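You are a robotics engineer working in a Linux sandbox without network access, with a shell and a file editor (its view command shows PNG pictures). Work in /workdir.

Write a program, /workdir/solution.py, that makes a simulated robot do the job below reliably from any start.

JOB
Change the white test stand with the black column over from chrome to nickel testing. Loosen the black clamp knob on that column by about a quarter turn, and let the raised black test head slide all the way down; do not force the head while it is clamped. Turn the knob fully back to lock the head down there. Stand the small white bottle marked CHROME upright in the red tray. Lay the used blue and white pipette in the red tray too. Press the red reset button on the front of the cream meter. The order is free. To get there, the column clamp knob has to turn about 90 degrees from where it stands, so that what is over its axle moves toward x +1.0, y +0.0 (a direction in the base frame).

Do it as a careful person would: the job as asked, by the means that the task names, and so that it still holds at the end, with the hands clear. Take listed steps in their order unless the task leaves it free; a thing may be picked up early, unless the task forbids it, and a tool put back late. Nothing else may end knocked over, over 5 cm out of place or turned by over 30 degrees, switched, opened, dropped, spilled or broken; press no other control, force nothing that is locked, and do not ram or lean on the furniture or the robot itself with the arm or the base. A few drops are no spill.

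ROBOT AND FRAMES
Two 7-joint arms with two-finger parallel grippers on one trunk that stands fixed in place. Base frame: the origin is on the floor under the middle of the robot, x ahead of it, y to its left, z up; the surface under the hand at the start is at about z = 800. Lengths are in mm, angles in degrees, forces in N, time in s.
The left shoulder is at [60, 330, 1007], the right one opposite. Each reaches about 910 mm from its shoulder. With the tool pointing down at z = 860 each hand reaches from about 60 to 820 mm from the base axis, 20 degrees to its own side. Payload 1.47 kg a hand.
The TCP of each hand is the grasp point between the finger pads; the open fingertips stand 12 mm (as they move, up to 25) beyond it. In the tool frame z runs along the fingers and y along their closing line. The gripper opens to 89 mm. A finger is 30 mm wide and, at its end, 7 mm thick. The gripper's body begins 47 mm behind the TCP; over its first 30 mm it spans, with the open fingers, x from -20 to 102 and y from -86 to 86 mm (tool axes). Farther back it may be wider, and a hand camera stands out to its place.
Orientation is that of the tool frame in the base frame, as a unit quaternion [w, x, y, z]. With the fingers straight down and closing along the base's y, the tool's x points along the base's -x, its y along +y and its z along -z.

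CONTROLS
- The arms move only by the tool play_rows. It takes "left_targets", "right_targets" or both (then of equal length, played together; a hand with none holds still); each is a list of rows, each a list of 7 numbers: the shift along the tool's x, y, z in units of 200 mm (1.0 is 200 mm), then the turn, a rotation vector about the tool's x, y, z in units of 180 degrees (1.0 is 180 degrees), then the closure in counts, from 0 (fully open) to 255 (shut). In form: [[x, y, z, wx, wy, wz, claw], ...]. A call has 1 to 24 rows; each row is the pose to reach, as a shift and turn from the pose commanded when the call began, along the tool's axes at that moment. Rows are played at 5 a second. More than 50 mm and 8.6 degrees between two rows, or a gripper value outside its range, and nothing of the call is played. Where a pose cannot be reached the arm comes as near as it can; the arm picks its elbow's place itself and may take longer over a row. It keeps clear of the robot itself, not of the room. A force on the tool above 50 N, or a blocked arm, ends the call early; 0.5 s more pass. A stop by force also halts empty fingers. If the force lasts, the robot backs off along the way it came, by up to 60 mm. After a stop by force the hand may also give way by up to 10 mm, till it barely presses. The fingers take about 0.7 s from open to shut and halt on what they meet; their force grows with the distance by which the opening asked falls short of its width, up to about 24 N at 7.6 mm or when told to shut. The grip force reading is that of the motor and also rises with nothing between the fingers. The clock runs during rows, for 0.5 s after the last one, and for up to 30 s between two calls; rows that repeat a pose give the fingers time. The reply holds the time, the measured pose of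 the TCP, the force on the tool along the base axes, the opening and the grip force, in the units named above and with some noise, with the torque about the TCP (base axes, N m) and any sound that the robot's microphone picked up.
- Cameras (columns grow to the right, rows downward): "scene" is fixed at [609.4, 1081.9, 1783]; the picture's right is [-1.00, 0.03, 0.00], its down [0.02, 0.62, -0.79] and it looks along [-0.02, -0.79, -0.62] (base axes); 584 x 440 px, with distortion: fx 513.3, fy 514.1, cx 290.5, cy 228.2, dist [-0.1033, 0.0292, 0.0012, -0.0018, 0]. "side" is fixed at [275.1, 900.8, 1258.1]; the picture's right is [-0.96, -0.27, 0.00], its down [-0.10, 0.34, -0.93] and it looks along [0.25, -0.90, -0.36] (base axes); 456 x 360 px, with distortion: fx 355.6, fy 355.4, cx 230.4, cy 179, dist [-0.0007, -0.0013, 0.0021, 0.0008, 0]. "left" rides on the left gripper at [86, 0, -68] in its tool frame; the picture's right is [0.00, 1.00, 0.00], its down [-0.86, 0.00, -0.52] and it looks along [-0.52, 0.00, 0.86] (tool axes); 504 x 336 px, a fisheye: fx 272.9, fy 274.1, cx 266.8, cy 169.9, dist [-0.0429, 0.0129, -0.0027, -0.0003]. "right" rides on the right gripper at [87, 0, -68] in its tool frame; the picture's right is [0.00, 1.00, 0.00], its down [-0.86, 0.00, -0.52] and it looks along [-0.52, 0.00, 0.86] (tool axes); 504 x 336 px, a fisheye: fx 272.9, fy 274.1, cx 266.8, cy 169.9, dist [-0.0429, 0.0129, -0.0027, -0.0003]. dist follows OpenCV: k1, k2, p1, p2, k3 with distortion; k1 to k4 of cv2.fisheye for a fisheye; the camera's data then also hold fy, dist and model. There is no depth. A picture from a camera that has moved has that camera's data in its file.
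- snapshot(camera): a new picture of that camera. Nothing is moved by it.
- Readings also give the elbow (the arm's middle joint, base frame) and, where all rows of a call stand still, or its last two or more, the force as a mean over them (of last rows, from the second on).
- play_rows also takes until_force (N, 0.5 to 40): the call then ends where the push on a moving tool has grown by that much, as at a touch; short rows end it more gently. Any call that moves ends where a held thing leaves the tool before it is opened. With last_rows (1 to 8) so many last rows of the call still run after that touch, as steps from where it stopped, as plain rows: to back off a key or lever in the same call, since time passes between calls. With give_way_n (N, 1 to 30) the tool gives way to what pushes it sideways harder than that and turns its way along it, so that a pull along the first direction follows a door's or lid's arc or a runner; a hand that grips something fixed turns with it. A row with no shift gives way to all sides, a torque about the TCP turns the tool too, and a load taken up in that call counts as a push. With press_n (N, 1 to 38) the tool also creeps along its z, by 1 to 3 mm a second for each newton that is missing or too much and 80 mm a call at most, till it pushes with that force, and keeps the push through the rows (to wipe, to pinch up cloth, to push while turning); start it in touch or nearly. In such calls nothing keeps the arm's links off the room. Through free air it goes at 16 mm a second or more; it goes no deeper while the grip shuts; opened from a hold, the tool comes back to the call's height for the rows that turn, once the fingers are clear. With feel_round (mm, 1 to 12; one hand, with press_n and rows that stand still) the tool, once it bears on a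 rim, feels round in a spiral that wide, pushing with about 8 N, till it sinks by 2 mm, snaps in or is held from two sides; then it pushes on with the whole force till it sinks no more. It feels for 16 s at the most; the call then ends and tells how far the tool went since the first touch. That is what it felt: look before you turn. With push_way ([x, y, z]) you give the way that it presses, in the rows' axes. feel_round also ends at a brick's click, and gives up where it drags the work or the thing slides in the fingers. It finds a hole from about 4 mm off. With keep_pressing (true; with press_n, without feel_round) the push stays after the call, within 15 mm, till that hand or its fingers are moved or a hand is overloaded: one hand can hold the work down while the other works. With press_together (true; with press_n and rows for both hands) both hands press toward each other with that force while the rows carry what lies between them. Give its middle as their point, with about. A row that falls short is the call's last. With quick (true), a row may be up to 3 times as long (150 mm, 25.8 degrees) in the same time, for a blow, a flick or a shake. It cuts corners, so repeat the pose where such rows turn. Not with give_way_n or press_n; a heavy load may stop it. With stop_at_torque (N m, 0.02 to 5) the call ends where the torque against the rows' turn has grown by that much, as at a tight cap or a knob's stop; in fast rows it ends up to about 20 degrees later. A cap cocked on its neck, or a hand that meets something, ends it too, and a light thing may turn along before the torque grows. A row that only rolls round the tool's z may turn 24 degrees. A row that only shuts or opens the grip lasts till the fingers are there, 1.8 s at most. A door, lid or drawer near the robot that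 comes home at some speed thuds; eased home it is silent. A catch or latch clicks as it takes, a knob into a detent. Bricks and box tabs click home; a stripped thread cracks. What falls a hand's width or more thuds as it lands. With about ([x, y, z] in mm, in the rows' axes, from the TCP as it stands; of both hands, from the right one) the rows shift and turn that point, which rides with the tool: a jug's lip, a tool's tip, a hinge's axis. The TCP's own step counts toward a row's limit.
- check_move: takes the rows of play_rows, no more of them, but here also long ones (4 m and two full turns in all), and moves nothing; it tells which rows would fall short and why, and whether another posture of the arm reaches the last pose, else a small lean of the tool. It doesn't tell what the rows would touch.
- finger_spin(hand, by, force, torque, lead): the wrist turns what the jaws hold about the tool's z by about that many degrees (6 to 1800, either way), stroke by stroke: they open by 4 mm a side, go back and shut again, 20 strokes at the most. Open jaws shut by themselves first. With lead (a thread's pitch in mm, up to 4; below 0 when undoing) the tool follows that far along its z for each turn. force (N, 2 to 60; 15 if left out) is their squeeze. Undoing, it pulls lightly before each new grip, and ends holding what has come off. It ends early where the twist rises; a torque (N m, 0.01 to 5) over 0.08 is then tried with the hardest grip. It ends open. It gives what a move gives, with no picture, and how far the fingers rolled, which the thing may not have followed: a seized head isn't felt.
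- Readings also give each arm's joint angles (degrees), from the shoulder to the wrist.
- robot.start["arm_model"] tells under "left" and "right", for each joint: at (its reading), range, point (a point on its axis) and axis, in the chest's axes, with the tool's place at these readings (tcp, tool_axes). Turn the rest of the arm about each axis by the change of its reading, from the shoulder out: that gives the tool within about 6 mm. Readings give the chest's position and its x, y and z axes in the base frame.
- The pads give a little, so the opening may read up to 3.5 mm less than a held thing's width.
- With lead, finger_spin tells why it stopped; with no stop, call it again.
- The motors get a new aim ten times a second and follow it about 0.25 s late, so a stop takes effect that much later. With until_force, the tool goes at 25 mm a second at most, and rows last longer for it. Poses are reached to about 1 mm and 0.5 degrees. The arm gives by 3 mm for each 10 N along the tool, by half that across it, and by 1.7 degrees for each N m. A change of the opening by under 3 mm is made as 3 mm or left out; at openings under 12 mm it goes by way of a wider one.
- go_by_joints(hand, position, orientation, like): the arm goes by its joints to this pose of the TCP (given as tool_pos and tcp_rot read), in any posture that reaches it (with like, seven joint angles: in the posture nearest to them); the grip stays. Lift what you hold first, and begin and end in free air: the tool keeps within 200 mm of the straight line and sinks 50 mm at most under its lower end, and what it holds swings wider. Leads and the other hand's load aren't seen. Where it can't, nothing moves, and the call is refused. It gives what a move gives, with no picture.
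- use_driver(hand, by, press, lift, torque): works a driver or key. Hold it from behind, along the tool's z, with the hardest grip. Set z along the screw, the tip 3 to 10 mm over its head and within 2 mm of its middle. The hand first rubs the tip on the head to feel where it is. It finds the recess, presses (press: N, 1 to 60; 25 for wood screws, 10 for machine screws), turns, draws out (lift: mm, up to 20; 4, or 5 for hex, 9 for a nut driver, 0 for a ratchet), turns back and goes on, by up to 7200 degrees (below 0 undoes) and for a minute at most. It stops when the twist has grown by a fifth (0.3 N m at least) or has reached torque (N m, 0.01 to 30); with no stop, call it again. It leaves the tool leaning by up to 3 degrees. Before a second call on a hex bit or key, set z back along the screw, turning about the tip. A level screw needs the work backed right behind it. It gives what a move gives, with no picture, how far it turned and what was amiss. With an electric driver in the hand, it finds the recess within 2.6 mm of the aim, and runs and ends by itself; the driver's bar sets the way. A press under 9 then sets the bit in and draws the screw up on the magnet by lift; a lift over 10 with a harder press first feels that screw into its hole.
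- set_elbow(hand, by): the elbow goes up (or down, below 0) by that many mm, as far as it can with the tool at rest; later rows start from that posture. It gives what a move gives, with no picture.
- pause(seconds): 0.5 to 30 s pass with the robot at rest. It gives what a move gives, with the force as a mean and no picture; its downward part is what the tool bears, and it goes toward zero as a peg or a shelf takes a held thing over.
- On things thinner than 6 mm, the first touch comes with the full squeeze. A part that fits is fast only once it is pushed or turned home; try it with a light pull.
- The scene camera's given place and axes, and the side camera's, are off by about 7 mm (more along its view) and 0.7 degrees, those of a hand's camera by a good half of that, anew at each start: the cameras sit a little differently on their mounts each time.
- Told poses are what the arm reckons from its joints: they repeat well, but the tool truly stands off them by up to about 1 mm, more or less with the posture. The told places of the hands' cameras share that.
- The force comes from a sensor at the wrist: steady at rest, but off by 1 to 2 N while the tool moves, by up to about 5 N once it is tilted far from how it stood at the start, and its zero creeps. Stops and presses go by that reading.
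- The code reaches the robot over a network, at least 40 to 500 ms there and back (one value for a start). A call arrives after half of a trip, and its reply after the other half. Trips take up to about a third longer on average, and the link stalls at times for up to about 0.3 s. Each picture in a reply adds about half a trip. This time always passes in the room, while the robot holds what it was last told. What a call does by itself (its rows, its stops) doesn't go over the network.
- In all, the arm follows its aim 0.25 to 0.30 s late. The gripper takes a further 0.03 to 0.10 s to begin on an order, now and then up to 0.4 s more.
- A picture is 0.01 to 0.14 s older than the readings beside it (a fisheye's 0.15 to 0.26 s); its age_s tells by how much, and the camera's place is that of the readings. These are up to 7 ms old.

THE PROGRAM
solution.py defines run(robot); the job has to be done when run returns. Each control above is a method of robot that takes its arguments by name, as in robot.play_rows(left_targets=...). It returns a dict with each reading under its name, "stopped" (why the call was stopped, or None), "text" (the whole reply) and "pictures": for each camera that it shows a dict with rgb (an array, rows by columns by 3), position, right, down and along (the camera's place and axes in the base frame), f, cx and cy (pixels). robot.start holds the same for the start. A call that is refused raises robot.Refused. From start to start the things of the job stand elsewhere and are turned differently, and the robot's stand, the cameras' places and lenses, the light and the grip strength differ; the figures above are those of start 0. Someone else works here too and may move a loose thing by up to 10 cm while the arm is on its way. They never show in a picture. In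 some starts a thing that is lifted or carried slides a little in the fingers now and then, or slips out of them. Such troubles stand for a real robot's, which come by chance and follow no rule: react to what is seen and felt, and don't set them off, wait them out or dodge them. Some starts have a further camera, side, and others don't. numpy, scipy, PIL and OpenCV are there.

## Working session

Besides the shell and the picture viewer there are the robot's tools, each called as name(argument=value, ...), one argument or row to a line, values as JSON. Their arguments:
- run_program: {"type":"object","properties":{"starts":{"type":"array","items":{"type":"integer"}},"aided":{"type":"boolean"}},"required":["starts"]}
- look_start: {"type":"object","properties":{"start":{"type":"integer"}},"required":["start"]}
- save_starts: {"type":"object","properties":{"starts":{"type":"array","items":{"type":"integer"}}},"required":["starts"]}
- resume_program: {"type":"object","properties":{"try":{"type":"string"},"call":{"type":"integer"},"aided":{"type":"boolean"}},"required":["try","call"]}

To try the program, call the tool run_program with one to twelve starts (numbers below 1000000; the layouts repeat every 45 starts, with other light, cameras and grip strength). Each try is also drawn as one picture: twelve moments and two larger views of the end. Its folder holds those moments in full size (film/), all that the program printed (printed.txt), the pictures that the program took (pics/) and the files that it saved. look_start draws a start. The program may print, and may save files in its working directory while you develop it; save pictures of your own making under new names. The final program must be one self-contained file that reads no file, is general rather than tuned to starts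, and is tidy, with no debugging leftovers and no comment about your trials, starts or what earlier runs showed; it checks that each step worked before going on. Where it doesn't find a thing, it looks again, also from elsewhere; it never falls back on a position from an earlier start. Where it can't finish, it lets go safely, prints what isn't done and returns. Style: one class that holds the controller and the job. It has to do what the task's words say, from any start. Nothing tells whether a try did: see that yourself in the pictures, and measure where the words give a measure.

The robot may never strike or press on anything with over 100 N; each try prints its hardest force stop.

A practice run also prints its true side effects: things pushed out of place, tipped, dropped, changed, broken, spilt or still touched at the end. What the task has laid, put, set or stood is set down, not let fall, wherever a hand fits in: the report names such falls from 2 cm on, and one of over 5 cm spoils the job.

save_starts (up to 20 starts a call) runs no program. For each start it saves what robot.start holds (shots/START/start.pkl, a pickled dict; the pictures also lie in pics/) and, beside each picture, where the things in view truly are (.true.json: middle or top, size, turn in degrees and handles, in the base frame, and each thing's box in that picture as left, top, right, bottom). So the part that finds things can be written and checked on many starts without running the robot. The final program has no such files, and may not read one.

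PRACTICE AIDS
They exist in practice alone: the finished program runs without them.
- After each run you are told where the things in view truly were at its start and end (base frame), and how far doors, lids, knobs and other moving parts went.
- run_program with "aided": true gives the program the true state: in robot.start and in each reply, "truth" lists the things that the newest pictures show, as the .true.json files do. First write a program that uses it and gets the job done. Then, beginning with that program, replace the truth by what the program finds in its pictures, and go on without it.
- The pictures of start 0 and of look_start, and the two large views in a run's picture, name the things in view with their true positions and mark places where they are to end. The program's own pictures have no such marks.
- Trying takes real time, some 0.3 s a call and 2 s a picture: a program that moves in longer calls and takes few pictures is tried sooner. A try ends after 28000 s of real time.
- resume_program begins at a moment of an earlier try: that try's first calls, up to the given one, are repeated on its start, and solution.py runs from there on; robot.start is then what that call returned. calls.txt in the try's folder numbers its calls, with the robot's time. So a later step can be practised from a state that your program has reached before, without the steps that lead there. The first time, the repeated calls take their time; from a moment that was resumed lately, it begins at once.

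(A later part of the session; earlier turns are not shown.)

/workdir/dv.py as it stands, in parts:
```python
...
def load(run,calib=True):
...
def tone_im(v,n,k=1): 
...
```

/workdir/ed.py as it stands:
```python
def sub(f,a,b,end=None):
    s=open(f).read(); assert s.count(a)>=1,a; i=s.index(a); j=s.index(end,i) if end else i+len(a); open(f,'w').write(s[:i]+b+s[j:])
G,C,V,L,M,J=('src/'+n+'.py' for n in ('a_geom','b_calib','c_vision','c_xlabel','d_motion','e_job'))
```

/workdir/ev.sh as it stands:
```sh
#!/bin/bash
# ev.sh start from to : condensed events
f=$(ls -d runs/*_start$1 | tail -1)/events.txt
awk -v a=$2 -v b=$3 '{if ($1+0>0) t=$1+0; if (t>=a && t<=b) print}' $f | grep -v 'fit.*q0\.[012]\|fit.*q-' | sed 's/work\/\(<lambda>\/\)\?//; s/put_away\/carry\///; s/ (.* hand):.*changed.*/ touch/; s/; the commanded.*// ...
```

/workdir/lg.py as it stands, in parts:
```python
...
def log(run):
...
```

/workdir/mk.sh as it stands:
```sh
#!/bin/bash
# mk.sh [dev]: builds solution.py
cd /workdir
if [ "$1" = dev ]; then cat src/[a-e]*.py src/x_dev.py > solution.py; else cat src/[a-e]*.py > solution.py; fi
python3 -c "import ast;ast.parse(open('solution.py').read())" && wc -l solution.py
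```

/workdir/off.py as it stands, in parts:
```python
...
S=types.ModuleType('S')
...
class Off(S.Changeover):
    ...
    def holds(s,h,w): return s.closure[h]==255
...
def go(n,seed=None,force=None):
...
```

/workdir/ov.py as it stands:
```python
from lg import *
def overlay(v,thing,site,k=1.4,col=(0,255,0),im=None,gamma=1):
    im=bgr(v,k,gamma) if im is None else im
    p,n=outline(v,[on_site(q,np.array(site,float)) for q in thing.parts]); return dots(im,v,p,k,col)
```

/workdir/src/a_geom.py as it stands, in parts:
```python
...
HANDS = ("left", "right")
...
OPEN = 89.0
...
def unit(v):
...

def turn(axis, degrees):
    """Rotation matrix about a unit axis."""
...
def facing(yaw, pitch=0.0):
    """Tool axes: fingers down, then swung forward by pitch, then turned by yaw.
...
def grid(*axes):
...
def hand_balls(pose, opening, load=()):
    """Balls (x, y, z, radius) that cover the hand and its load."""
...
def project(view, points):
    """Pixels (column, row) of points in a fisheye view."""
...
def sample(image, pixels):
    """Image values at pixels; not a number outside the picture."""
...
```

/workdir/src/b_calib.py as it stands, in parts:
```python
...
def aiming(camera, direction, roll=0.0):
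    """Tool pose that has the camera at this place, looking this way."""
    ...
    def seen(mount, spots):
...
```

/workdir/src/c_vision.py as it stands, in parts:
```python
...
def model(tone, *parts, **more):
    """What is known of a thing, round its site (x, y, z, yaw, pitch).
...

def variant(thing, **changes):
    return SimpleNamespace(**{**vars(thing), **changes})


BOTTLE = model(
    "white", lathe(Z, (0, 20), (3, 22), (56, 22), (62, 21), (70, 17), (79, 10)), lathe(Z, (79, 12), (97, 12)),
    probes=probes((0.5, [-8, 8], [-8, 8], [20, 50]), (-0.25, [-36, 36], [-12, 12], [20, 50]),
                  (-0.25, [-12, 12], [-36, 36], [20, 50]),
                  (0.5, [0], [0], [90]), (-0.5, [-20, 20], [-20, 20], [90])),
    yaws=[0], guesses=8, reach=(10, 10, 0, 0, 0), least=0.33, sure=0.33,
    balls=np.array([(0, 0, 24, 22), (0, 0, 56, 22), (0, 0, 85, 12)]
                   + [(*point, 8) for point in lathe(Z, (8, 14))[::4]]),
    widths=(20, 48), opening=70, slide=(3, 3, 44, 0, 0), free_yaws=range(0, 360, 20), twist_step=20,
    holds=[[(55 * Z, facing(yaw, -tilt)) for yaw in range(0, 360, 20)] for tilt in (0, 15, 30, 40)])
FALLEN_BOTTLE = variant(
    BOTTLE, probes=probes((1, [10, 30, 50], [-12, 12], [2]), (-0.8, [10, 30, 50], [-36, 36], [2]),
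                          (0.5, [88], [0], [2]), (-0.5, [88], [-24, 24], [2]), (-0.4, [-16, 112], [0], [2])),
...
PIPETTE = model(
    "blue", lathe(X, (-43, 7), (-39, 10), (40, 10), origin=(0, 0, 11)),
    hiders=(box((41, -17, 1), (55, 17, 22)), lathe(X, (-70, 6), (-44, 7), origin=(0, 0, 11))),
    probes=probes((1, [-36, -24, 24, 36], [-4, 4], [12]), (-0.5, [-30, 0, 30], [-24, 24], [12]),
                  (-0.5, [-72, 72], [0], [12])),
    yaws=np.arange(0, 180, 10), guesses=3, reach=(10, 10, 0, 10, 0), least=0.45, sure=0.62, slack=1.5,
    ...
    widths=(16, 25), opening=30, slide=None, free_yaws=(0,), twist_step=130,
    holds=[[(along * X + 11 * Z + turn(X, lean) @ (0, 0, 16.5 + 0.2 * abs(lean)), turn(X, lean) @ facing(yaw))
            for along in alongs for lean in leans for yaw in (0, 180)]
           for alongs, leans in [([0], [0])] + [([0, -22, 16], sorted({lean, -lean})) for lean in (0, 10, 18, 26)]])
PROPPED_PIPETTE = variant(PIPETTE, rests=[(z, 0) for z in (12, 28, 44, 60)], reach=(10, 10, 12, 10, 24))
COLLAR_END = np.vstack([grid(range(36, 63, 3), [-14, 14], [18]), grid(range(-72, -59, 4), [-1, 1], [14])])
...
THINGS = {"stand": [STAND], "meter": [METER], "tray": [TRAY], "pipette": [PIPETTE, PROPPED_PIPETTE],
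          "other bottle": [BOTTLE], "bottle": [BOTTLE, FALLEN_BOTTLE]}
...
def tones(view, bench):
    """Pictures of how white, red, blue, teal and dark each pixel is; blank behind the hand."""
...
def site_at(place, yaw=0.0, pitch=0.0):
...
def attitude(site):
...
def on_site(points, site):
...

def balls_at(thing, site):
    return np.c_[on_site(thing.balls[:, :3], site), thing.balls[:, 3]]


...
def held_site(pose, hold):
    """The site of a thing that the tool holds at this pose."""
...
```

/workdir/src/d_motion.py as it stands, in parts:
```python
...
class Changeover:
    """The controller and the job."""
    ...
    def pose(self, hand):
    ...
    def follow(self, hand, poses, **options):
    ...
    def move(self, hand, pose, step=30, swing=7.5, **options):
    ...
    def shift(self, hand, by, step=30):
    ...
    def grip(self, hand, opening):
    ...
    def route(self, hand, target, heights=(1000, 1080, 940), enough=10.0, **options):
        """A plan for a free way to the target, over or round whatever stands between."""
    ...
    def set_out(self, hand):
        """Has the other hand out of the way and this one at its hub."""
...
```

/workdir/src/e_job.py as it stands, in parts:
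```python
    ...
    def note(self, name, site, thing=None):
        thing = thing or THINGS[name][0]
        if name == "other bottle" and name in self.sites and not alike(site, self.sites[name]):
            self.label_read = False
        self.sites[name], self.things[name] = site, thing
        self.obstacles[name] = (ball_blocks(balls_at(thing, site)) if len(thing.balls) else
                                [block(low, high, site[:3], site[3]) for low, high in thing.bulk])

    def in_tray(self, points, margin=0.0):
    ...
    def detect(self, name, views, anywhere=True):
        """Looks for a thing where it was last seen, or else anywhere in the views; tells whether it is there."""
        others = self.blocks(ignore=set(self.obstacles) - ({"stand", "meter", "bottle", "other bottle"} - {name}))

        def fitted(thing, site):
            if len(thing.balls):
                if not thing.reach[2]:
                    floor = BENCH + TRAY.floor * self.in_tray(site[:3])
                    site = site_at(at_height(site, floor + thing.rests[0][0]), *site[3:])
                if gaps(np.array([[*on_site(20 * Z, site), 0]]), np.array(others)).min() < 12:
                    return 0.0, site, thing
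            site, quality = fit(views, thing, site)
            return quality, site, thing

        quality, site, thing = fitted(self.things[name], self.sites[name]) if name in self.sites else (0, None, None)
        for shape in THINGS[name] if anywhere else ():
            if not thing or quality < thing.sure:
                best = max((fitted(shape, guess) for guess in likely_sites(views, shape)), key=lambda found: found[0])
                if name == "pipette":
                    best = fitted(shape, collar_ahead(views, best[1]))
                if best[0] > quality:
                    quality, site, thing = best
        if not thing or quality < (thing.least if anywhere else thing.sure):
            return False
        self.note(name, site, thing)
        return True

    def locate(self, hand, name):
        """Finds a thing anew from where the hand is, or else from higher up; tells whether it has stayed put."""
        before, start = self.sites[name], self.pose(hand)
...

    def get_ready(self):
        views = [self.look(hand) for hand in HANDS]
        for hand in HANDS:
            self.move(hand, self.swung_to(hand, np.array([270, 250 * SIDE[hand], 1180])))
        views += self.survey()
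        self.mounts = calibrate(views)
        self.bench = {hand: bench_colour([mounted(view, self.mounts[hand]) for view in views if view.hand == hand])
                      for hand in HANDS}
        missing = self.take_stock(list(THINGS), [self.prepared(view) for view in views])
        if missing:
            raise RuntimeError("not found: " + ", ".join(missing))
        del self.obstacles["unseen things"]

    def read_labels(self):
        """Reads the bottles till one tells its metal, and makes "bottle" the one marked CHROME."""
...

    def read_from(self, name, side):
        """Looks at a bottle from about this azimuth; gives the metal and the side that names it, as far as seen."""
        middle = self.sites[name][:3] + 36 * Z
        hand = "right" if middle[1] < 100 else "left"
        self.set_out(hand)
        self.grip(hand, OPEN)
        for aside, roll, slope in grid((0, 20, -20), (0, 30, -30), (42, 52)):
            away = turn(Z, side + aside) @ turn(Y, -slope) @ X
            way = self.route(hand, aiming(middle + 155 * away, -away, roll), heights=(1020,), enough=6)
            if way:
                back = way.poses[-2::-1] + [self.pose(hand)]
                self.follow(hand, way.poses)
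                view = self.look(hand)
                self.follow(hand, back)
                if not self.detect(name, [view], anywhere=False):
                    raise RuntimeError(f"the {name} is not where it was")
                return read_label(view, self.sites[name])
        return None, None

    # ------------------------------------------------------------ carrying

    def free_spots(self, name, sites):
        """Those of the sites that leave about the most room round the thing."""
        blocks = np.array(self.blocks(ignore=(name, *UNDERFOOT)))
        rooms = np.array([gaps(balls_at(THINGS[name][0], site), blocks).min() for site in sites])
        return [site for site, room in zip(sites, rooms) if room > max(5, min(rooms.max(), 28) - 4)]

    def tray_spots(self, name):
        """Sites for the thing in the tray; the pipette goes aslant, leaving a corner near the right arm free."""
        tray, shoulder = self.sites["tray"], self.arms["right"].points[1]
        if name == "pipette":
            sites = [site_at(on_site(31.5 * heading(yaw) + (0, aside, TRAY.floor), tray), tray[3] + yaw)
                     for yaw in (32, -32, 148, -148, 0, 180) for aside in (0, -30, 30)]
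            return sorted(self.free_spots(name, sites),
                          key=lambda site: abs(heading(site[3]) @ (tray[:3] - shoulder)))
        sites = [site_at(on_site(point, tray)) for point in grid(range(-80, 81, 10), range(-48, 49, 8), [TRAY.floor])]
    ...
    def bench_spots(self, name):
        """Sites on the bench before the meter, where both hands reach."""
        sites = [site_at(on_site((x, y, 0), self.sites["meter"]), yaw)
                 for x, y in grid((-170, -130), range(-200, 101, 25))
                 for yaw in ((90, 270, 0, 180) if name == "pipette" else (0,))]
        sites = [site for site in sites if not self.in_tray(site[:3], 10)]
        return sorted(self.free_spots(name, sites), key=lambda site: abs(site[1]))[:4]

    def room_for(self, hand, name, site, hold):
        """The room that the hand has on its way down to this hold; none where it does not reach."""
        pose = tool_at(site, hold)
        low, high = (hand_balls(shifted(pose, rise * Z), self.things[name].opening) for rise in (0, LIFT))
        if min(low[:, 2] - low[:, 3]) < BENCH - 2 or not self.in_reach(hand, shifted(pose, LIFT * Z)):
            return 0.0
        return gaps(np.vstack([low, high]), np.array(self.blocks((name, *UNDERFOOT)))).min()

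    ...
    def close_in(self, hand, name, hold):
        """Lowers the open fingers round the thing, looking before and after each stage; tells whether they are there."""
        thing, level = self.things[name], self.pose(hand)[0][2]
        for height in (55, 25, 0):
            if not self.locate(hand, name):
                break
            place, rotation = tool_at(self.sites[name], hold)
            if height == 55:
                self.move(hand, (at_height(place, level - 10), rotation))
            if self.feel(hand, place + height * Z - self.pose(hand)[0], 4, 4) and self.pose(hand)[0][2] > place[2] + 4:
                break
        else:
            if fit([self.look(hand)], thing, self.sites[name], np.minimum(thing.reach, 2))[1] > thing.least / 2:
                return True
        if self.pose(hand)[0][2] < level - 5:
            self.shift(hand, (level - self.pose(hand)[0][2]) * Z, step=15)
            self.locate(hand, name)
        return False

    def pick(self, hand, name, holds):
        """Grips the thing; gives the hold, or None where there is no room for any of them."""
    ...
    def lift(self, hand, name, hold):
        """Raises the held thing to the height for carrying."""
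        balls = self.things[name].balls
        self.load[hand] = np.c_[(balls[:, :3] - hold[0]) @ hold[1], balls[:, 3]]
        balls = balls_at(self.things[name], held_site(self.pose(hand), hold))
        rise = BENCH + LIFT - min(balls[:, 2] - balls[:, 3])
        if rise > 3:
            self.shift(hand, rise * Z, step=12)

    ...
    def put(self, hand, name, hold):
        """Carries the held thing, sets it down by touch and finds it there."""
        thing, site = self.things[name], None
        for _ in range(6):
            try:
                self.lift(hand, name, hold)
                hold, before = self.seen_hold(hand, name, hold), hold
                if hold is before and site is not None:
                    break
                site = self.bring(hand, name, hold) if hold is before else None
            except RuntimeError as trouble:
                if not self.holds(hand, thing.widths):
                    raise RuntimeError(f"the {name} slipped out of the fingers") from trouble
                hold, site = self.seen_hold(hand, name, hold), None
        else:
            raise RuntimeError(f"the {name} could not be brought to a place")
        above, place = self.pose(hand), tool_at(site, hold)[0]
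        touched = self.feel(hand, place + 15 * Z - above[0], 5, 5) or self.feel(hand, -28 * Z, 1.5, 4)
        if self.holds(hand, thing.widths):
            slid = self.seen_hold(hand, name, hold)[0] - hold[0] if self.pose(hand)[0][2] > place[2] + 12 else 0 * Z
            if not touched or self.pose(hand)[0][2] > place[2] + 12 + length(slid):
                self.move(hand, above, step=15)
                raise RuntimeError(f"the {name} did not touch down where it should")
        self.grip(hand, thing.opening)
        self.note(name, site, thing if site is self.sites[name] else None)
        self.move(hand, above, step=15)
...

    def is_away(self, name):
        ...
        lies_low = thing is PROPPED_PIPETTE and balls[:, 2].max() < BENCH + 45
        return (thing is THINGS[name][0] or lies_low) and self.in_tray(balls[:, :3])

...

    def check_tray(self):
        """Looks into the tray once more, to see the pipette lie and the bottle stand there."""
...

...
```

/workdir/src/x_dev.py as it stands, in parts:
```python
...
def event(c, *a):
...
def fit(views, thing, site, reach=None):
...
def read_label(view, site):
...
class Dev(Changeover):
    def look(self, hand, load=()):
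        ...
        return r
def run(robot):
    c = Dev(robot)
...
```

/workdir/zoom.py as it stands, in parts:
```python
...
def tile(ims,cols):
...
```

View /workdir/v/a.png

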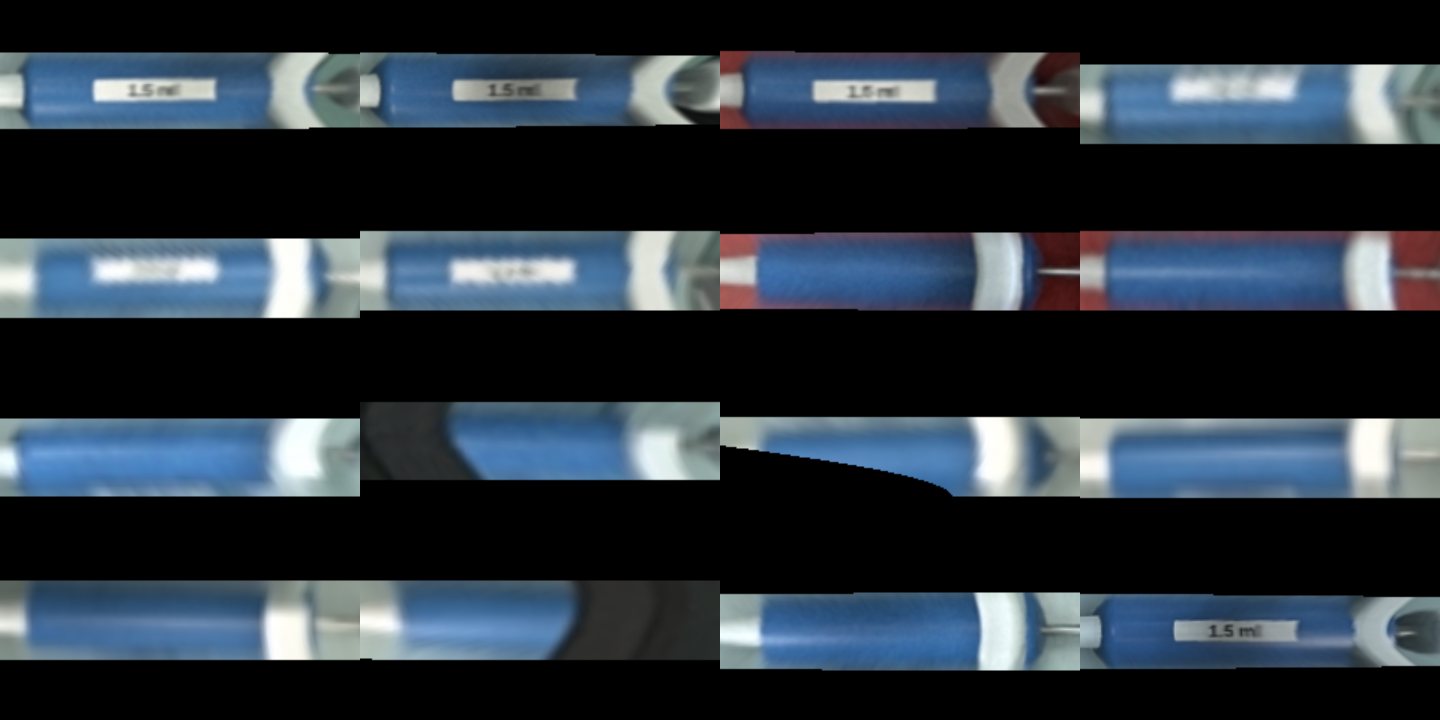

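```bash
cd /workdir && cp -r src src_v2 && python3 - <<'E'
from ed import *
sub(V,'''def variant(thing''','''def variant(thing, **changes):
    return SimpleNamespace(**{**vars(thing), **changes})


def leaning(hold, lean, rise=0.0):
    """The same grip on the pipette, rolled round its barrel till the hand leans by this much."""
    roll = turn(X, lean - np.degrees(np.arcsin(hold[1][1, 2])))
    return (11 + rise) * Z + roll @ (hold[0] - 11 * Z), roll @ hold[1]


def pipette_holds(*leans, alongs=(0, -22, 16)):
    return [leaning((np.array([along, 0, 27.5 + 0.2 * abs(lean)]), facing(yaw)), lean)
            for along in alongs for lean in leans for yaw in (0, 180)]


''','BOTTLE = model(')
sub(V,"    holds=[[(along * X + 11","""    holds=[pipette_holds(0, alongs=[0]), pipette_holds(0)] + [pipette_holds(lean, -lean) for lean in (10, 18, 26)])
""","PROPPED_PIPETTE =")
sub(V,'''def balls_at(''','''def tag_shows(views, site, roll):
    """Whether a view shows the white tag on the pipette's barrel, this far round from its top."""
    normals = np.array([turn(X, roll + more) @ Z for more in (-10, 0, 10)])
    for view in views:
        faces = normals[normals @ unit((view.place - on_site(11 * Z, site)) @ attitude(site)) > 0.3]
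        tag, plain = (sample(view.tones["blue"], project(view, on_site(
            grid(xs, [0], [11]) + 10.3 * faces[:, None], site))) for xs in (range(-14, 18, 4), (-35, -32, -29, -26)))
        tag, plain = tag[np.isfinite(tag)], plain[np.isfinite(plain)]
        if len(tag) > 3 and len(plain) > 3 and plain.mean() - tag.mean() > 0.5:
            return True
    return False


def balls_at(''')
sub(M,"        self.label_read = False\n","        self.label_read, self.tag_up = False, True\n")
sub(J,'''        self.note(name, site, thing)
        return True
''','''        self.note(name, site, thing)
        if name == "pipette":
            self.tag_up = tag_shows(views, site, 0)
        return True
''')
sub(J,'''    def read_from(self''','''    def read_from(self, name, side):
        """Looks at a bottle from about this azimuth; gives the metal and the side that names it, as far as seen."""
        view = self.inspect(name, 36, side, 155, (42, 52))
        return read_label(view, self.sites[name]) if view else (None, None)

    def inspect(self, name, height, side, distance, slopes):
        """A close view of a thing from about this azimuth, or None where the hand cannot get there."""
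        middle = self.sites[name][:3] + height * Z
        hand = "right" if middle[1] < 100 else "left"
        self.set_out(hand)
        self.grip(hand, OPEN)
        for aside, roll, slope in grid((0, 20, -20), (0, 30, -30), slopes):
            away = turn(Z, side + aside) @ turn(Y, -slope) @ X
            way = self.route(hand, aiming(middle + distance * away, -away, roll), heights=(1020,), enough=6)
            if way:
                back = way.poses[-2::-1] + [self.pose(hand)]
                self.follow(hand, way.poses)
                view = self.look(hand)
                self.follow(hand, back)
                if not self.detect(name, [view], anywhere=False):
                    raise RuntimeError(f"the {name} is not where it was")
                return view
        return None

    def has_rolled(self, name):
        """Whether this is the pipette, off the side that it lay on and worth another turn."""
        return self.things[name] is PIPETTE and not self.tag_up and self.tries["rolling back"] < 8

    def way_to_roll(self):
        """Which way round its barrel the pipette has to roll to bring its tag up: 1, -1 or 0."""
        self.tries["rolling back"] += 1
        view = self.inspect("pipette", 11, self.sites["pipette"][3] - 90, 200, (60, 52, 68))
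        return 0 if self.tag_up else -1 if view and tag_shows([view], self.sites["pipette"], 80) else 1

''','    # ------------------------------------------------------------ carrying')
sub(J,'''        sites = [site_at(on_site((x, y, 0), self.sites["meter"]), yaw)''','''        yaws = (90, 270, 0, 180) if name == "pipette" else (0,)
        sites = [site_at(on_site((x, y, 0), self.sites["meter"]), yaw)
                 for x, y in grid((-170, -130), range(-200, 101, 25)) for yaw in yaws]
        sites = [site for site in sites if not self.in_tray(site[:3], 10)]
        return sorted(self.free_spots(name, sites), key=lambda site: abs(site[1]))[:4 * len(yaws)]

''','    def room_for')
sub(J,'''        """Lowers the open fingers round the thing''','''        """Lowers the open fingers round the thing, looking before each stage; tells whether they are there."""
        level = self.pose(hand)[0][2]
''','        for height in (55')
sub(J,'''        else:
            if fit([self.look(hand)], thing''','''        else:
            return True
''','        if self.pose(hand)[0][2] < level - 5')
sub(J,'''        balls = balls_at(self.things[name], held_site(self.pose(hand), hold))
''','''        balls = hand_balls(self.pose(hand), OPEN, self.load[hand])[-len(balls):]
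''')
sub(J,'''        self.move(hand, above, step=15)
        self.locate(hand, name)
''','''        self.shift(hand, -12 * above[1][:, 2], step=6)
        self.move(hand, above, step=15)
        self.locate(hand, name)
''')
sub(J,'''        return (thing is THINGS[name][0] or lies_low)''','''        return (thing is THINGS[name][0] or lies_low) and self.in_tray(balls[:, :3]) and not self.has_rolled(name)

    def carry(self, name, roll=0):
        """Has the hand that suits best take the thing toward the tray.

        To roll the pipette, the hand leans one way to take it and the other way to lay it down."""
        def reaches(hand, group, sites):
            return any(self.room_for(hand, name, site, hold) > 3 for site in sites for hold in groups[group])

        groups = [pipette_holds(-roll * lean) for lean in (26, 18, 0)] if roll else self.things[name].holds
        ends = self.tray_spots(name)
        carriers = [(hand, group) for group in range(len(groups)) for hand in HANDS
                    if reaches(hand, group, [self.sites[name]])]
        for hand, group in sorted(carriers, key=lambda c: (self.tries[name, roll, c] // 2, not reaches(*c, ends))):
            self.tries[name, roll, (hand, group)] += 1
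            hold = self.pick(hand, name, groups[group])
            if hold:
                return self.put(hand, name, leaning(hold, 44 * roll, rise=8) if roll else hold)
        if roll:
            return self.carry(name)
        raise RuntimeError(f"no hand can come at the {name}")

    def put_away(self, name):
        for _ in range(6):
            roll = self.has_rolled(name) and self.way_to_roll()
            if self.is_away(name):
                return
            if name == "bottle" and not self.label_read and self.things[name] is BOTTLE:
                self.read_labels()
            self.carry(name, roll)
        raise RuntimeError(f"the {name} is not in the tray")

''','    def check_tray')
E
cat >> src/x_dev.py <<'E'
E
python3 - <<'E'
from ed import *
X='src/x_dev.py'
sub(X,"def run(robot):",'''    def get_ready(self):
        Changeover.get_ready(self)
        if 'stage' in globals(): stage(self)
    def way_to_roll(self):
        r = Changeover.way_to_roll(self); event(self, 'ROLL', r); return r
def run(robot):''')
E
cat > stage_roll.py <<'E'
def stage(c):
    k = int(abs(c.sites['bottle'][0]) + abs(c.sites['pipette'][1])) // 20 % 4
    for r in ([1], [-1], [1, 1], [-1, -1])[k]:
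        c.carry('pipette', r); print('staged roll', r, 'tag up', c.tag_up)
E
export OMP_NUM_THREADS=1 OPENBLAS_NUM_THREADS=1
cat > t4.py <<'E'
from ov import *
for n in (60,61,63,104,58,62,64,65,66):
    V=log(n); out=''
    for i,v in enumerate(V[:-1]):
        s=V[i+1].sites.get('pipette') if i>8 else V[10].sites['pipette']
        if 'survey' in v.tag and i>8: continue
        if i<9 or fit([v],PIPETTE,s,(1,1,0,0,0))[1]>.6: out+=f' {i}:'+''.join(c for c,r in zip('T+-',(0,80,-80)) if tag_shows([v],s,r))
    print(n,out)
E
python3 t4.py
```

```text
60  0:T 1:T 2:T 3:T 4: 5:T 6:T 7:T 8:T 9:T 10:T 11:T 20: 21: 22: 24: 25: 26: 27: 29: 30: 31: 32: 34: 42: 43: 44: 55: 59: 62: 70: 71: 72: 73: 81: 82: 83: 86:
61  0:T 1:T 2:T 3:T 4: 5:T 6:T 7:T 8:T 9:T 10:T 11:T 14:T 22:T 23:T 24:T
63  0:T 1:T 2:T 3:T 4: 5:T 6:T 7:T 8:T 9:T 10:T 11:T 20:T 21:T 22:T 25:T 32:T 33:T 34:T
104  0:T 1:T 2:T 3:T 4:T 5:T 6:T 7:T 8:T 9:T 10:T 11:T 14:T 21:T 22:T 23:T
58  0:T 1:T 2:T 3:T 4:T 5:T 6:T 7:T 8:T 9:T 10:T 11:T 14:T 22:T 23:T 24:T
62  0:T 1:T 2:T 3:T 4: 5:T 6:T 7:T 8: 9:T 10:T 11:T 14:T 22:T 23:T 24:T
64  0:T 1:T 2:T 3: 4:T 5: 6:T 7:T 8:T 9:T 10:T 11:T 12:T 14:T 21:T 22:T 23:T
65  0:T 1:T 2:T 3:T 4:T 5:T 6:T 7:T 8:T 9:T 10:T 11:T 14:T 21:T 22:T 23:T
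66  0:T 1:T 2:T 3: 4: 5:T 6:T 7:T 8:T 9:T 10:T 11:T 14:T 24:T
```

```bash
cd /workdir && export OMP_NUM_THREADS=1 OPENBLAS_NUM_THREADS=1 && cat > t5.py <<'E'
from off import *
import off
def put(s,hand,name,hold):
    S.Changeover.put(s,hand,name,hold)
    if name=='pipette' and abs(hold[1][1,2])>.6: s.tag_up=True; s.out.append('R')
Off.put=put
def one(n):
    S.tag_shows=lambda *a: n%2==0
    def force(c):
        c.tag_up=False
        if n%3==0:
            t=c.true['tray']; return {'pipette':S.site_at(S.on_site(np.array([20,10.,4]),t),t[3]+20)}
        return {}
    return go(n,None,force)
from multiprocessing import Pool
with Pool(2) as p:
    for r in p.map(one,range(45)): print(r.split(' rows')[0], r.split('looks')[1])
E
time python3 t5.py
```

```text
multiprocessing.pool.RemoteTraceback: 
"""
Traceback (most recent call last):
  File "/workdir/t5.py", line 14, in one
    return go(n,None,force)
  File "/workdir/off.py", line 64, in go
    msgs=[]; S.print=lambda m:msgs.append(m); t=time.process_time(); c.work()
                                                                     ~~~~~~^^
  File "solution.py", line 1399, in work
  File "solution.py", line 1381, in attempt
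    def read_label(view, site):
                    ^^^^^^^^
  File "solution.py", line 1391, in <lambda>
    event(self, '  play', sys._getframe(1).f_code.co_name, hand[0], len(poses), self.pose(hand)[0], 'F', self.force(hand), 'w', self.opening(hand), 'k%.0f M%.2f' % (self.knob_turn, self.state[hand + '_moment'][1]) if self.knob_turn else '', (self.state['stopped'] or '')[:110], [x for x in self.state.get('text', '').split('\n') if 'heard' in x] or '')
                                                       ^^^^^^^^^^^^^^^^^^^^^^^^
  File "solution.py", line 1209, in put_away
    break
  File "solution.py", line 1195, in carry
    raise RuntimeError("no hand can come at the reset button")
           ^^^^^^^^^^^^^^^^^^^^^^^^^^^^^^^^^^^^
  File "/workdir/off.py", line 33, in pick
    h=super().pick(hand,name,holds); s.out.append(f'{name[0]}:{hand[0]}{[x is holds for x in s.things[name].holds].index(True)}'+('' if h else 'x')); return h
                                                                        ~~~~~~~~~~~~~~~~~~~~~~~~~~~~~~~~~~~~~~~~~~~~~~~~^^^^^^
ValueError: True is not in list
"""

The above exception was the direct cause of the following exception:

Traceback (most recent call last):
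  File "/workdir/t5.py", line 17, in <module>
    for r in p.map(one,range(45)): print(r.split(' rows')[0], r.split('looks')[1])
             ~~~~~^^^^^^^^^^^^^^^
ValueError: True is not in list

real	0m3.717s
user	0m6.249s
sys	0m0.112s
```

```bash
cd /workdir && export OMP_NUM_THREADS=1 OPENBLAS_NUM_THREADS=1 && python3 - <<'E'
from ed import *
sub('off.py',"{[x is holds for x in s.things[name].holds].index(True)}","{np.degrees(np.arccos(-holds[0][1][2,2])):.0f}")
E
time python3 t5.py | cut -c1-170
```

```text
0 p:l26  R L L L b:l0  btn:r  26 3s 
1 p:l26  R L b:r0  btn:r  24 2s 
2 p:r26 >bench R p:l0  L b:r0  btn:r  28 3s 
3 p:l26 >bench R p:l0  L L b:r0  btn:r  29 3s 
4 p:l26x p:l18  R L b:r40  btn:r  24 2s 
5 p:l26  R L L b:l0  btn:r  25 2s 
6 p:l26  R L b:r30  btn:r  24 2s 
7 p:l26 >bench R p:l0  L L b:r30  btn:r  29 3s 
8 p:l26  R L b:r30  btn:r  24 2s 
9 p:l26 >bench R p:l10  L L b:r0  btn:r  29 3s 
10 p:l26 >bench R p:l0  L L b:l0  btn:r  29 3s 
11 p:l26  R L b:r0  btn:r  24 2s 
12 p:l26  R L L b:r0  btn:r  25 2s 
13 p:l26  R L L b:r0  btn:r  25 2s 
14 p:l10  p:l26  R L b:r0  btn:r  30 2s 
15 p:l26 >bench R p:l0  L L b:r0  btn:r  29 2s 
16 p:l26  R L L b:l15  btn:r  25 2s 
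17 p:r26 >bench R p:l0  L L b:r0  btn:r  29 2s 
18 p:l26  R L b:r15  btn:r  24 2s 
19 p:l26  R L b:r0  btn:r  24 2s 
20 p:l26  R L b:l0  btn:r  24 2s 
21 p:l26 >bench R p:l0  L L b:l0  btn:r  29 3s 
22 p:l26 >bench R p:l0  L L b:l0  btn:r  29 2s 
23 p:l26  R L b:r15  btn:r  24 2s 
24 p:l26x p:l18  R L L b:l15  btn:r  25 2s 
25 p:l26  R L b:r0  btn:r  24 3s 
26 p:l26  R L b:r0  btn:r  24 2s 
27 p:l26 >bench R p:l0  L b:r0  btn:r  28 2s 
28 p:r26 >bench R p:l0  L L b:r0  btn:r  29 3s 
29 p:l26  R L b:r0  btn:r  24 2s 
30 p:l26  R L L b:l15  btn:r  25 2s 
31 p:l26  R L b:r0  btn:r  24 2s 
32 p:l26  R L b:r0  btn:r  24 3s 
33 p:l26 >bench R p:l0  L b:r15  btn:r  28 2s 
34 p:l26  R L b:r0  btn:r  24 1s 
35 p:l0 >bench R p:l0  L b:r30  btn:r  28 3s 
36 p:l26  R L b:r0  btn:l  24 3s 
37 p:l26  R L b:l15  btn:r  24 2s 
38 p:l26  R L L b:l0  btn:r  25 2s 
39 p:l26x p:r26 >bench R p:l0  L b:r0  btn:r  28 3s 
40 p:l26  R L b:l0  btn:r  24 1s 
41 p:l26  R L b:r15  btn:r  24 1s 
42 p:l26x p:l18  R L L b:l15  btn:r  25 2s 
43 p:l26  R L b:r30  btn:r  24 2s 
44 p:l26  R L L L b:l0  btn:r  26 2s 
real	0m54.374s
user	1m40.914s
sys	0m0.144s
```

```bash
cd /workdir && ./mk.sh dev && cat stage_roll.py >> solution.py
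```

```text
1447 solution.py
```

run_program(
  starts=[61,62,64],
  aided=true,
)

```text
start 61: the program ran to its end; ended at 914 s after 374 calls; force stops 0; side effects: pipette tipped; picture: runs/020_start61/film.png
truly, at the start (base frame, mm): column clamp knob middle [851.0, -174.0, 1007.0], turned to 0.0 degrees (shut 0.0, open 180.0); test head middle [770.0, -236.0, 1019.0], slid to 90.0 (shut 0.0, open 100.0); chrome electrolyte bottle middle [452.0, -278.0, 847.0], turned -51.0 degrees; reject tray top [484.0, 286.0, 804.0], turned 84.0 degrees; pipette middle [460.0, -77.0, 810.0], turned -159.0 degrees; bottle cap middle [452.0, -278.0, 888.0], turned -52.0 degrees; bottle cap middle [552.0, -280.0, 888.0], turned -123.0 degrees; pipette plunger middle [345.0, -122.0, 811.0], slid to -0.0 (shut 0.0, open 15.0); reject tray middle [484.0, 286.0, 830.0], turned 84.0 degrees; test cell middle [713.0, -254.0, 971.0], slid to -2.0 (shut -2.0, open 4.0); end point knob middle [625.0, 32.0, 863.0], turned to 0.0 degrees (shut -60.0, open 60.0); nickel electrolyte bottle middle [552.0, -280.0, 847.0], turned -123.0 degrees
truly, at the end (base frame, mm): column clamp knob middle [852.0, -175.0, 913.0], turned to 0.1 degrees (shut 0.0, open 180.0); test head middle [770.0, -237.0, 925.0], slid to -3.6 (shut 0.0, open 100.0); chrome electrolyte bottle middle [444.0, 210.0, 851.0], turned -31.0 degrees; reject tray top [484.0, 286.0, 804.0], turned 84.0 degrees; pipette middle [490.0, 271.0, 814.0], turned 114.0 degrees; reset button middle [624.0, -7.0, 860.0], slid to -0.0 (shut 0.0, open 2.0); bottle cap middle [444.0, 210.0, 892.0], turned -31.0 degrees; pipette plunger middle [439.0, 384.0, 823.0], slid to -0.0 (shut 0.0, open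 15.0)
truly, parts that move: column clamp knob turns from 0 (shut) to 180 (open) degrees: 0 at the start, 0 to 90.7 on the way, 0.1 at the end; test head slides from 0 (shut) to 100 (open) mm: 90 at the start, -4.2 to 90 on the way, -3.6 at the end; pipette plunger slides from 0 (shut) to 15 (open) mm: -0 at the start, -0 to -0 on the way, -0 at the end; test cell slides from -2 (shut) to 4 (open) mm: -2 at the start, -2 to 4 on the way, 3.6 at the end; end point knob turns from -60 (shut) to 60 (open) degrees: 0 at the start, 0 to 0 on the way, 0 at the end; balance knob turns from -120 (shut) to 120 (open) degrees: 0 at the start, 0 to 0 on the way, 0 at the end; left tilt foot turns from 0 (shut) to 95 (open) degrees: -0 at the start, -0 to -0 on the way, -0 at the end; right tilt foot turns from 0 (shut) to 95 (open) degrees: -0 at the start, -0 to -0 on the way, -0 at the end
staged roll 1 tag up False
Could not lay the pipette in the tray yet: the pipette is not where it was
Could not lay the pipette in the tray yet: the pipette is not where it was
Could not lay the pipette in the tray yet: the pipette is not where it was
Could not lay the pipette in the tray yet: the pipette is not where it was
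Could not lay the pipette in the tray yet: the pipette is not where it was
Could not lay the pipette in the tray yet: the pipette is not where it was
Could not lay the pipette in the tray yet: the pipette is not where it was
Could not lay the pipette in the tray yet: the pipette is not where it was
The changeover is done.

start 62: the program ran to its end; ended at 541 s after 255 calls; force stops 0; side effects: none; picture: runs/020_start62/film.png
truly, at the start (base frame, mm): column clamp knob middle [801.0, -174.0, 1007.0], turned to 0.0 degrees (shut 0.0, open 180.0); test head middle [720.0, -237.0, 1019.0], slid to 90.0 (shut 0.0, open 100.0); chrome electrolyte bottle middle [370.0, -289.0, 847.0], turned 129.0 degrees; reject tray top [415.0, 190.0, 804.0], turned -90.0 degrees; pipette middle [399.0, -144.0, 810.0], turned -133.0 degrees; bottle cap middle [370.0, -289.0, 888.0], turned 129.0 degrees; bottle cap middle [502.0, -280.0, 888.0], turned -123.0 degrees; test cell middle [663.0, -254.0, 971.0], slid to -2.0 (shut -2.0, open 4.0); pipette plunger middle [315.0, -234.0, 811.0], slid to -0.0 (shut 0.0, open 15.0)
truly, at the end (base frame, mm): column clamp knob middle [801.0, -174.0, 913.0], turned to 6.6 degrees (shut 0.0, open 180.0); test head middle [720.0, -236.0, 925.0], slid to -4.0 (shut 0.0, open 100.0); chrome electrolyte bottle middle [366.0, 119.0, 851.0], turned 149.0 degrees; reject tray top [415.0, 190.0, 804.0], turned -90.0 degrees; pipette middle [407.0, 203.0, 815.0], turned -58.0 degrees; reset button middle [574.0, -7.0, 860.0], slid to -0.0 (shut 0.0, open 2.0); bottle cap middle [366.0, 119.0, 892.0], turned 149.0 degrees; anvil middle [428.0, -750.0, 1129.0], slid to -0.0 (shut -30.0, open 35.0); bottle cap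 middle [502.0, -280.0, 888.0], turned -123.0 degrees
truly, parts that move: column clamp knob turns from 0 (shut) to 180 (open) degrees: 0 at the start, 0 to 90 on the way, 6.6 at the end; test head slides from 0 (shut) to 100 (open) mm: 90 at the start, -4.2 to 90 on the way, -4 at the end; test cell slides from -2 (shut) to 4 (open) mm: -2 at the start, -2 to 4 on the way, 4 at the end; pipette plunger slides from 0 (shut) to 15 (open) mm: -0 at the start, -0 to -0 on the way, -0 at the end; balance knob turns from -120 (shut) to 120 (open) degrees: 0 at the start, 0 to 0 on the way, 0 at the end; anvil slides from -30 (shut) to 35 (open) mm: -0 at the start, -0 to -0 on the way, -0 at the end; end point knob turns from -60 (shut) to 60 (open) degrees: 0 at the start, 0 to 0 on the way, 0 at the end; left tilt foot turns from 0 (shut) to 95 (open) degrees: -0 at the start, -0 to -0 on the way, -0 at the end
staged roll -1 tag up False
staged roll -1 tag up False
The changeover is done.

start 64: the program ran to its end; ended at 431 s after 181 calls; force stops 0; side effects: none; picture: runs/020_start64/film.png
truly, at the start (base frame, mm): column clamp knob middle [801.0, -124.0, 1007.0], turned to 0.0 degrees (shut 0.0, open 180.0); test head middle [720.0, -187.0, 1019.0], slid to 90.0 (shut 0.0, open 100.0); chrome electrolyte bottle middle [365.0, -443.0, 847.0], turned 66.0 degrees; reject tray top [399.0, 305.0, 804.0], turned -101.0 degrees; pipette middle [332.0, -44.0, 810.0], turned 94.0 degrees; bottle cap middle [502.0, -230.0, 888.0], turned -123.0 degrees; pipette plunger middle [322.0, 80.0, 811.0], slid to -0.0 (shut 0.0, open 15.0); end point knob middle [575.0, 81.0, 863.0], turned to 0.0 degrees (shut -60.0, open 60.0); balance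 knob middle [574.0, 17.0, 865.0], turned to 0.0 degrees (shut -120.0, open 120.0); bottle cap middle [365.0, -443.0, 888.0], turned 66.0 degrees; nickel electrolyte bottle middle [502.0, -230.0, 847.0], turned -123.0 degrees; test cell middle [663.0, -204.0, 971.0], slid to -2.0 (shut -2.0, open 4.0); water beaker middle [490.0, -334.0, 831.0], turned -138.0 degrees; reject tray middle [399.0, 305.0, 830.0], turned -101.0 degrees; right tilt foot middle [577.0, 7.0, 819.0], turned to -0.0 degrees (shut 0.0, open 95.0); waste beaker middle [485.0, -396.0, 831.0], turned -140.0 degrees
truly, at the end (base frame, mm): column clamp knob middle [801.0, -124.0, 914.0], turned to 0.0 degrees (shut 0.0, open 180.0); test head middle [720.0, -187.0, 926.0], slid to -2.9 (shut 0.0, open 100.0); chrome electrolyte bottle middle [359.0, 230.0, 851.0], turned 169.0 degrees; reject tray top [401.0, 305.0, 804.0], turned -102.0 degrees; pipette middle [407.0, 291.0, 814.0], turned 106.0 degrees; reset button middle [574.0, 43.0, 860.0], slid to -0.0 (shut 0.0, open 2.0); bottle cap middle [359.0, 230.0, 892.0], turned 169.0 degrees; pipette plunger middle [373.0, 410.0, 815.0], slid to -0.0 (shut 0.0, open 15.0); anvil middle [428.0, -700.0, 1129.0], slid to -0.0 (shut -30.0, open 35.0); diamond indenter middle [428.0, -700.0, 1256.0], slid to -0.0 (shut 0.0, open 5.0); reject tray middle [401.0, 305.0, 830.0], turned -102.0 degrees; handwheel middle [424.0, -700.0, 1009.0], turned to -0.0 degrees (shut -1350.0, open 1560.0)
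truly, parts that move: column clamp knob turns from 0 (shut) to 180 (open) degrees: 0 at the start, 0 to 90.3 on the way, 0 at the end; test head slides from 0 (shut) to 100 (open) mm: 90 at the start, -4 to 90 on the way, -2.9 at the end; pipette plunger slides from 0 (shut) to 15 (open) mm: -0 at the start, -0 to -0 on the way, -0 at the end; end point knob turns from -60 (shut) to 60 (open) degrees: 0 at the start, 0 to 0 on the way, 0 at the end; balance knob turns from -120 (shut) to 120 (open) degrees: 0 at the start, 0 to 0 on the way, 0 at the end; test cell slides from -2 (shut) to 4 (open) mm: -2 at the start, -2 to 4 on the way, 2.9 at the end; right tilt foot turns from 0 (shut) to 95 (open) degrees: -0 at the start, -0 to -0 on the way, -0 at the end; anvil slides from -30 (shut) to 35 (open) mm: -0 at the start, -0 to -0 on the way, -0 at the end
staged roll -1 tag up False
The changeover is done.
```

```bash
cd /workdir && export OMP_NUM_THREADS=1 OPENBLAS_NUM_THREADS=1 && ./ev.sh 62 455 530 | grep -v 'look\|fit' | cut -c1-135 | head -40; ./ev.sh 61 100 150 | grep -A3 'inspect\|put/locate' | cut -c1-130; ./ev.sh 64 90 230 | grep 'touch\|ROLL\|grip' | cut -c1-130; grep -h 'look.*inspect' runs/020_start6[14]/events.txt | grep way_to | cut -c1-30 | sed -n '1p;$p'
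```

```text
 457.1 turn_knob r 15 [ 793.6 -163.9 1013.7] F [ 0.1 -1.4 1.2] w 23.2 
 458.6 grip r 1 [ 793.6 -163.9 1013.3] F [ 0.1 -1.3 0.4] w 40.3 k45 M0.09 
 461.4 follow r 9 [ 790.8 -163.1 1006.1] F [-1.3 -1.1 2.8] w 40.3 k45 M0.47 
 463.0 grip r 1 [ 790.9 -163.1 1006.5] F [-1.2 -0.9 4.1] w 22.3 k45 M0.46 
 467.0 turn_knob r 15 [ 793.6 -162.5 1011. ] F [-1. 0.8 -3.5] w 22.3 k45 M0.15 
 470.8 feel r 15 [ 793.6 -162.4 1002.3] F [-1.4 0.8 -3.1] w 22.3 k90 M0.13 
 475.1 feel r 17 [ 793.6 -162.8 933.7] F [-1.7 0.9 -3.2] w 22.3 k90 M0.10 
 479.8 feel r 22 [ 793.4 -162.6 921.3] F [-2.1 -0.5 0.1] w 22.3 k90 M0.13 stopped in row 21 touch
 481.1 follow r 1 [ 793.4 -162.5 919.5] F [-1. 0.9 1.5] w 22.3 k90 M0.05 
 486.9 turn_knob r 22 [ 791.1 -162.3 915.1] F [-0.5 0.3 3.2] w 22.3 k90 M0.23 stopped in row 20 (right hand): the torque grew by the am
 488.3 grip r 1 [ 791.1 -162.3 915.3] F [-0.8 -1.4 1.8] w 40.0 k60 M0.28 
 490.7 follow r 7 [ 793.7 -163.7 920.1] F [-0.1 -1.4 0.3] w 40.0 k60 M0.08 
 492.1 grip r 1 [ 793.5 -163.7 919.8] F [ 0.1 -1.5 0.5] w 22.3 k60 M0.09 
 496.3 turn_knob r 22 [ 791.3 -163.5 916.4] F [-1.1 -1.3 1.3] w 22.3 k60 M0.17 stopped in row 16 (right hand): the torque grew by the a
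 497.7 grip r 1 [ 791.3 -163.5 916.4] F [-0.9 -1.8 1.5] w 40.0 k35 M0.22 
 499.7 follow r 5 [ 793.4 -162.9 919.9] F [-0.2 -1.4 0.2] w 40.0 k35 M0.06 
 501.3 grip r 1 [ 793.5 -163.3 920. ] F [ 0. -1.5 0.2] w 22.9 k35 M0.08 
 505.5 turn_knob r 22 [ 791.1 -163.2 916. ] F [-1. -1.5 1.5] w 22.9 k35 M0.24 stopped in row 17 (right hand): the torque grew by the am
 506.7 turn_knob r 1 [ 790.9 -163.2 915.7] F [-1.4 -1.8 1.6] w 22.9 k10 M0.22 
 508.1 grip r 1 [ 790.9 -163.2 915.7] F [-0.9 -1.5 1.4] w 40.0 
 510.5 follow r 7 [ 748.2 -152.9 957.4] F [-0.1 -1.6 0.4] w 40.0 
 512.1 grip r 1 [ 748.2 -152.9 957.3] F [-0.2 -1.8 0.6] w 88.7 
 513.4 follow r 1 [ 747.3 -153.4 957.3] F [ 0. -1.7 0.8] w 88.7 
 515.6 follow r 5 [ 679.7 -137.8 1015.8] F [ 0. -1.6 0.6] w 88.7 
 518.2 follow r 5 [ 672.8 -139.7 1156.9] F [-0.4 -1.5 0.6] w 88.7 
 523.6 follow r 12 [ 170.7 -400.4 1149.6] F [-0.2 -0.3 0.2] w 88.7 
 527.0 follow l 12 [ 360. 199.7 1149.5] F [ 0.2 -0.4 0.2] w 29.5 
 528.8 grip l 1 [ 359.9 199.7 1149.5] F [ 0. -0.2 0.2] w 88.7 
 125.5 look 14 left get_ready/carry/put/locate [480.2 320.1 924.5]
 fit n1 [468.7 315. 804. 115.4 0. ] q0.93
 129.1 follow l 12 [ 360.1 200.1 1149.8] F [ 0.1 -0.3 0. ] w 29.9 
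 132.4 grip l 1 [ 360. 200.4 1150. ] F [-0.2 -0.1 0. ] w 88.9 
--
 137.7 look 15 left attempt/put_away/way_to_roll/way_to_roll/inspect [481.4 321.8 917.7]
 143.1 follow l 21 [ 360.1 200.8 1149.8] F [ 0.2 -0.3 0.1] w 88.9 
 fit n1 [469.1 312.8 804. 114.3 0. ] q0.43
 146.5 follow l 12 [ 171.2 401.2 1150.8] F [ 0.1 -0.1 0.2] w 88.9 
 103.7 feel l 7 [338.3 3.6 831.3] F [-1. 0.1 1.1] w 29.6 stopped in row 8 touch
 105.3 grip l 1 [338.3 3.6 831.3] F [-0.1 0.1 -0.2] w 20.8 
 127.9 feel l 19 [388.4 270.8 839.2] F [-0.7 0. 1. ] w 20.8 stopped in row 12 touch
 129.5 grip l 1 [388.4 270.8 839.3] F [-0.5 0. 0.2] w 30.0 
 143.9 grip l 1 [ 360.1 200.1 1150. ] F [0. 0.6 0. ] w 88.8 
 162.7 ROLL 1
 164.5 grip l 1 [ 360.7 200.4 1149.9] F [-0.1 0.4 0. ] w 30.0 
 182.9 grip l 1 [383.5 274.1 834.2] F [-0.2 0.4 0.5] w 20.8 
 206.3 feel l 19 [402.5 341.6 833.1] F [-0.9 0.2 0.2] w 20.8 stopped in row 16 touch
 207.9 grip l 1 [403.2 341.6 834.3] F [-0.7 0.2 2.9] w 29.6 
 137.7  14.0 look 15 left work
 153.1  12.5 look 15 left work
```

```bash
cd /workdir && export OMP_NUM_THREADS=1 OPENBLAS_NUM_THREADS=1 && ls runs/020_start62/film/; for r in runs/018* runs/019* runs/020*; do echo -n "$r: "; grep 'turn_knob\|grip r.* k[0-9]' $r/events.txt | sed 's/.*\(k-\?[0-9]* M-\?[0-9.]*\) *\(stopped\)\?.*/\1\2/; s/stopped/s/; s/ M/:/' | grep '^k' | tr '\n' ' '; echo; done | cut -c6-220; cat > t4.py <<'E'
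from ov import *
V=log(62); W=log(61)
ims=[bgr(v,1,.7) for v in V if 'find_knob' in v.tag][1:5]+[overlay(W[15],PIPETTE,W[15].sites['pipette'],1),tone_im(W[15],'blue')]
cv2.imwrite('v/a.png',tile(ims,3))
E
python3 t4.py
```

```text
00_0s.png
01_32s.png
02_60s.png
03_98s.png
04_124s.png
05_155s.png
06_186s.png
07_235s.png
08_295s.png
09_369s.png
10_461s.png
11_541s.png
018_start61: k45:0.04 k45:-0.05 k45:0.05 k90:-0.01 k56:0.02 k56:0.04 k56:0.03 k21:0.00 k21:0.04 k21:0.09s k-1:0.05 
019_start104: k45:0.00 k45:0.13 k45:0.09 k90:0.04 k55:0.08 k55:-0.07 k55:0.09 k20:0.07 k20:0.03 k20:0.09s k-3:0.23 
019_start58: k45:-0.02 k45:-0.07 k45:0.03 k90:-0.05 k55:-0.04 k55:-0.02 k55:-0.01 k20:-0.07 k20:0.00 k20:-0.03s k-6:0.13 
019_start60: k45:0.20 k45:0.12 k45:0.26 k90:0.18 k55:0.19 k55:0.23 k55:0.23 k20:0.20 k20:0.22 k20:0.32s k-3:0.30 
019_start62: k45:0.06 k45:0.43 k45:0.12 k90:0.20s k63:0.23 k63:0.05 k63:0.20s k38:0.18 k38:0.08 k38:0.22s k15:0.19 k15:0.07 k15:0.18s k1:0.16 
019_start63: k45:0.01 k45:0.00 k45:0.06 k90:-0.04 k55:0.03 k55:0.05 k55:0.06 k20:0.01 k20:0.01 k20:0.04s k-2:0.16 
019_start64: k45:0.01 k45:-0.11 k45:0.00 k90:-0.13 k55:-0.14 k55:0.05 k55:-0.12 k20:-0.10 k20:0.01 k20:-0.03s k-1:0.11 
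019_start65: k45:-0.37 k45:0.30 k45:-0.33 k90:0.14 k55:0.10 k55:-0.33 k55:0.14 k20:0.09 k20:-0.37 k20:-0.18s k-4:-0.08 
019_start66: k45:-0.01 k45:-0.05 k45:0.06 k90:-0.03 k55:-0.03 k55:0.02 k55:-0.01 k20:-0.05 k20:0.00 k20:-0.05s k-4:0.15 
020_start61: k45:0.02 k45:0.05 k45:0.14 k90:0.04 k55:0.06 k55:0.07 k55:0.03 k21:0.06 k21:0.02 k21:0.05s k-1:0.08 
020_start62: k45:0.09 k45:0.46 k45:0.15 k90:0.23s k60:0.28 k60:0.09 k60:0.17s k35:0.22 k35:0.08 k35:0.24s k10:0.22 
020_start64: k45:0.01 k45:-0.14 k45:0.04 k90:-0.12 k55:-0.10 k55:0.00 k55:-0.17 k20:-0.14 k20:-0.02 k20:-0.01s k-1:0.13 
```

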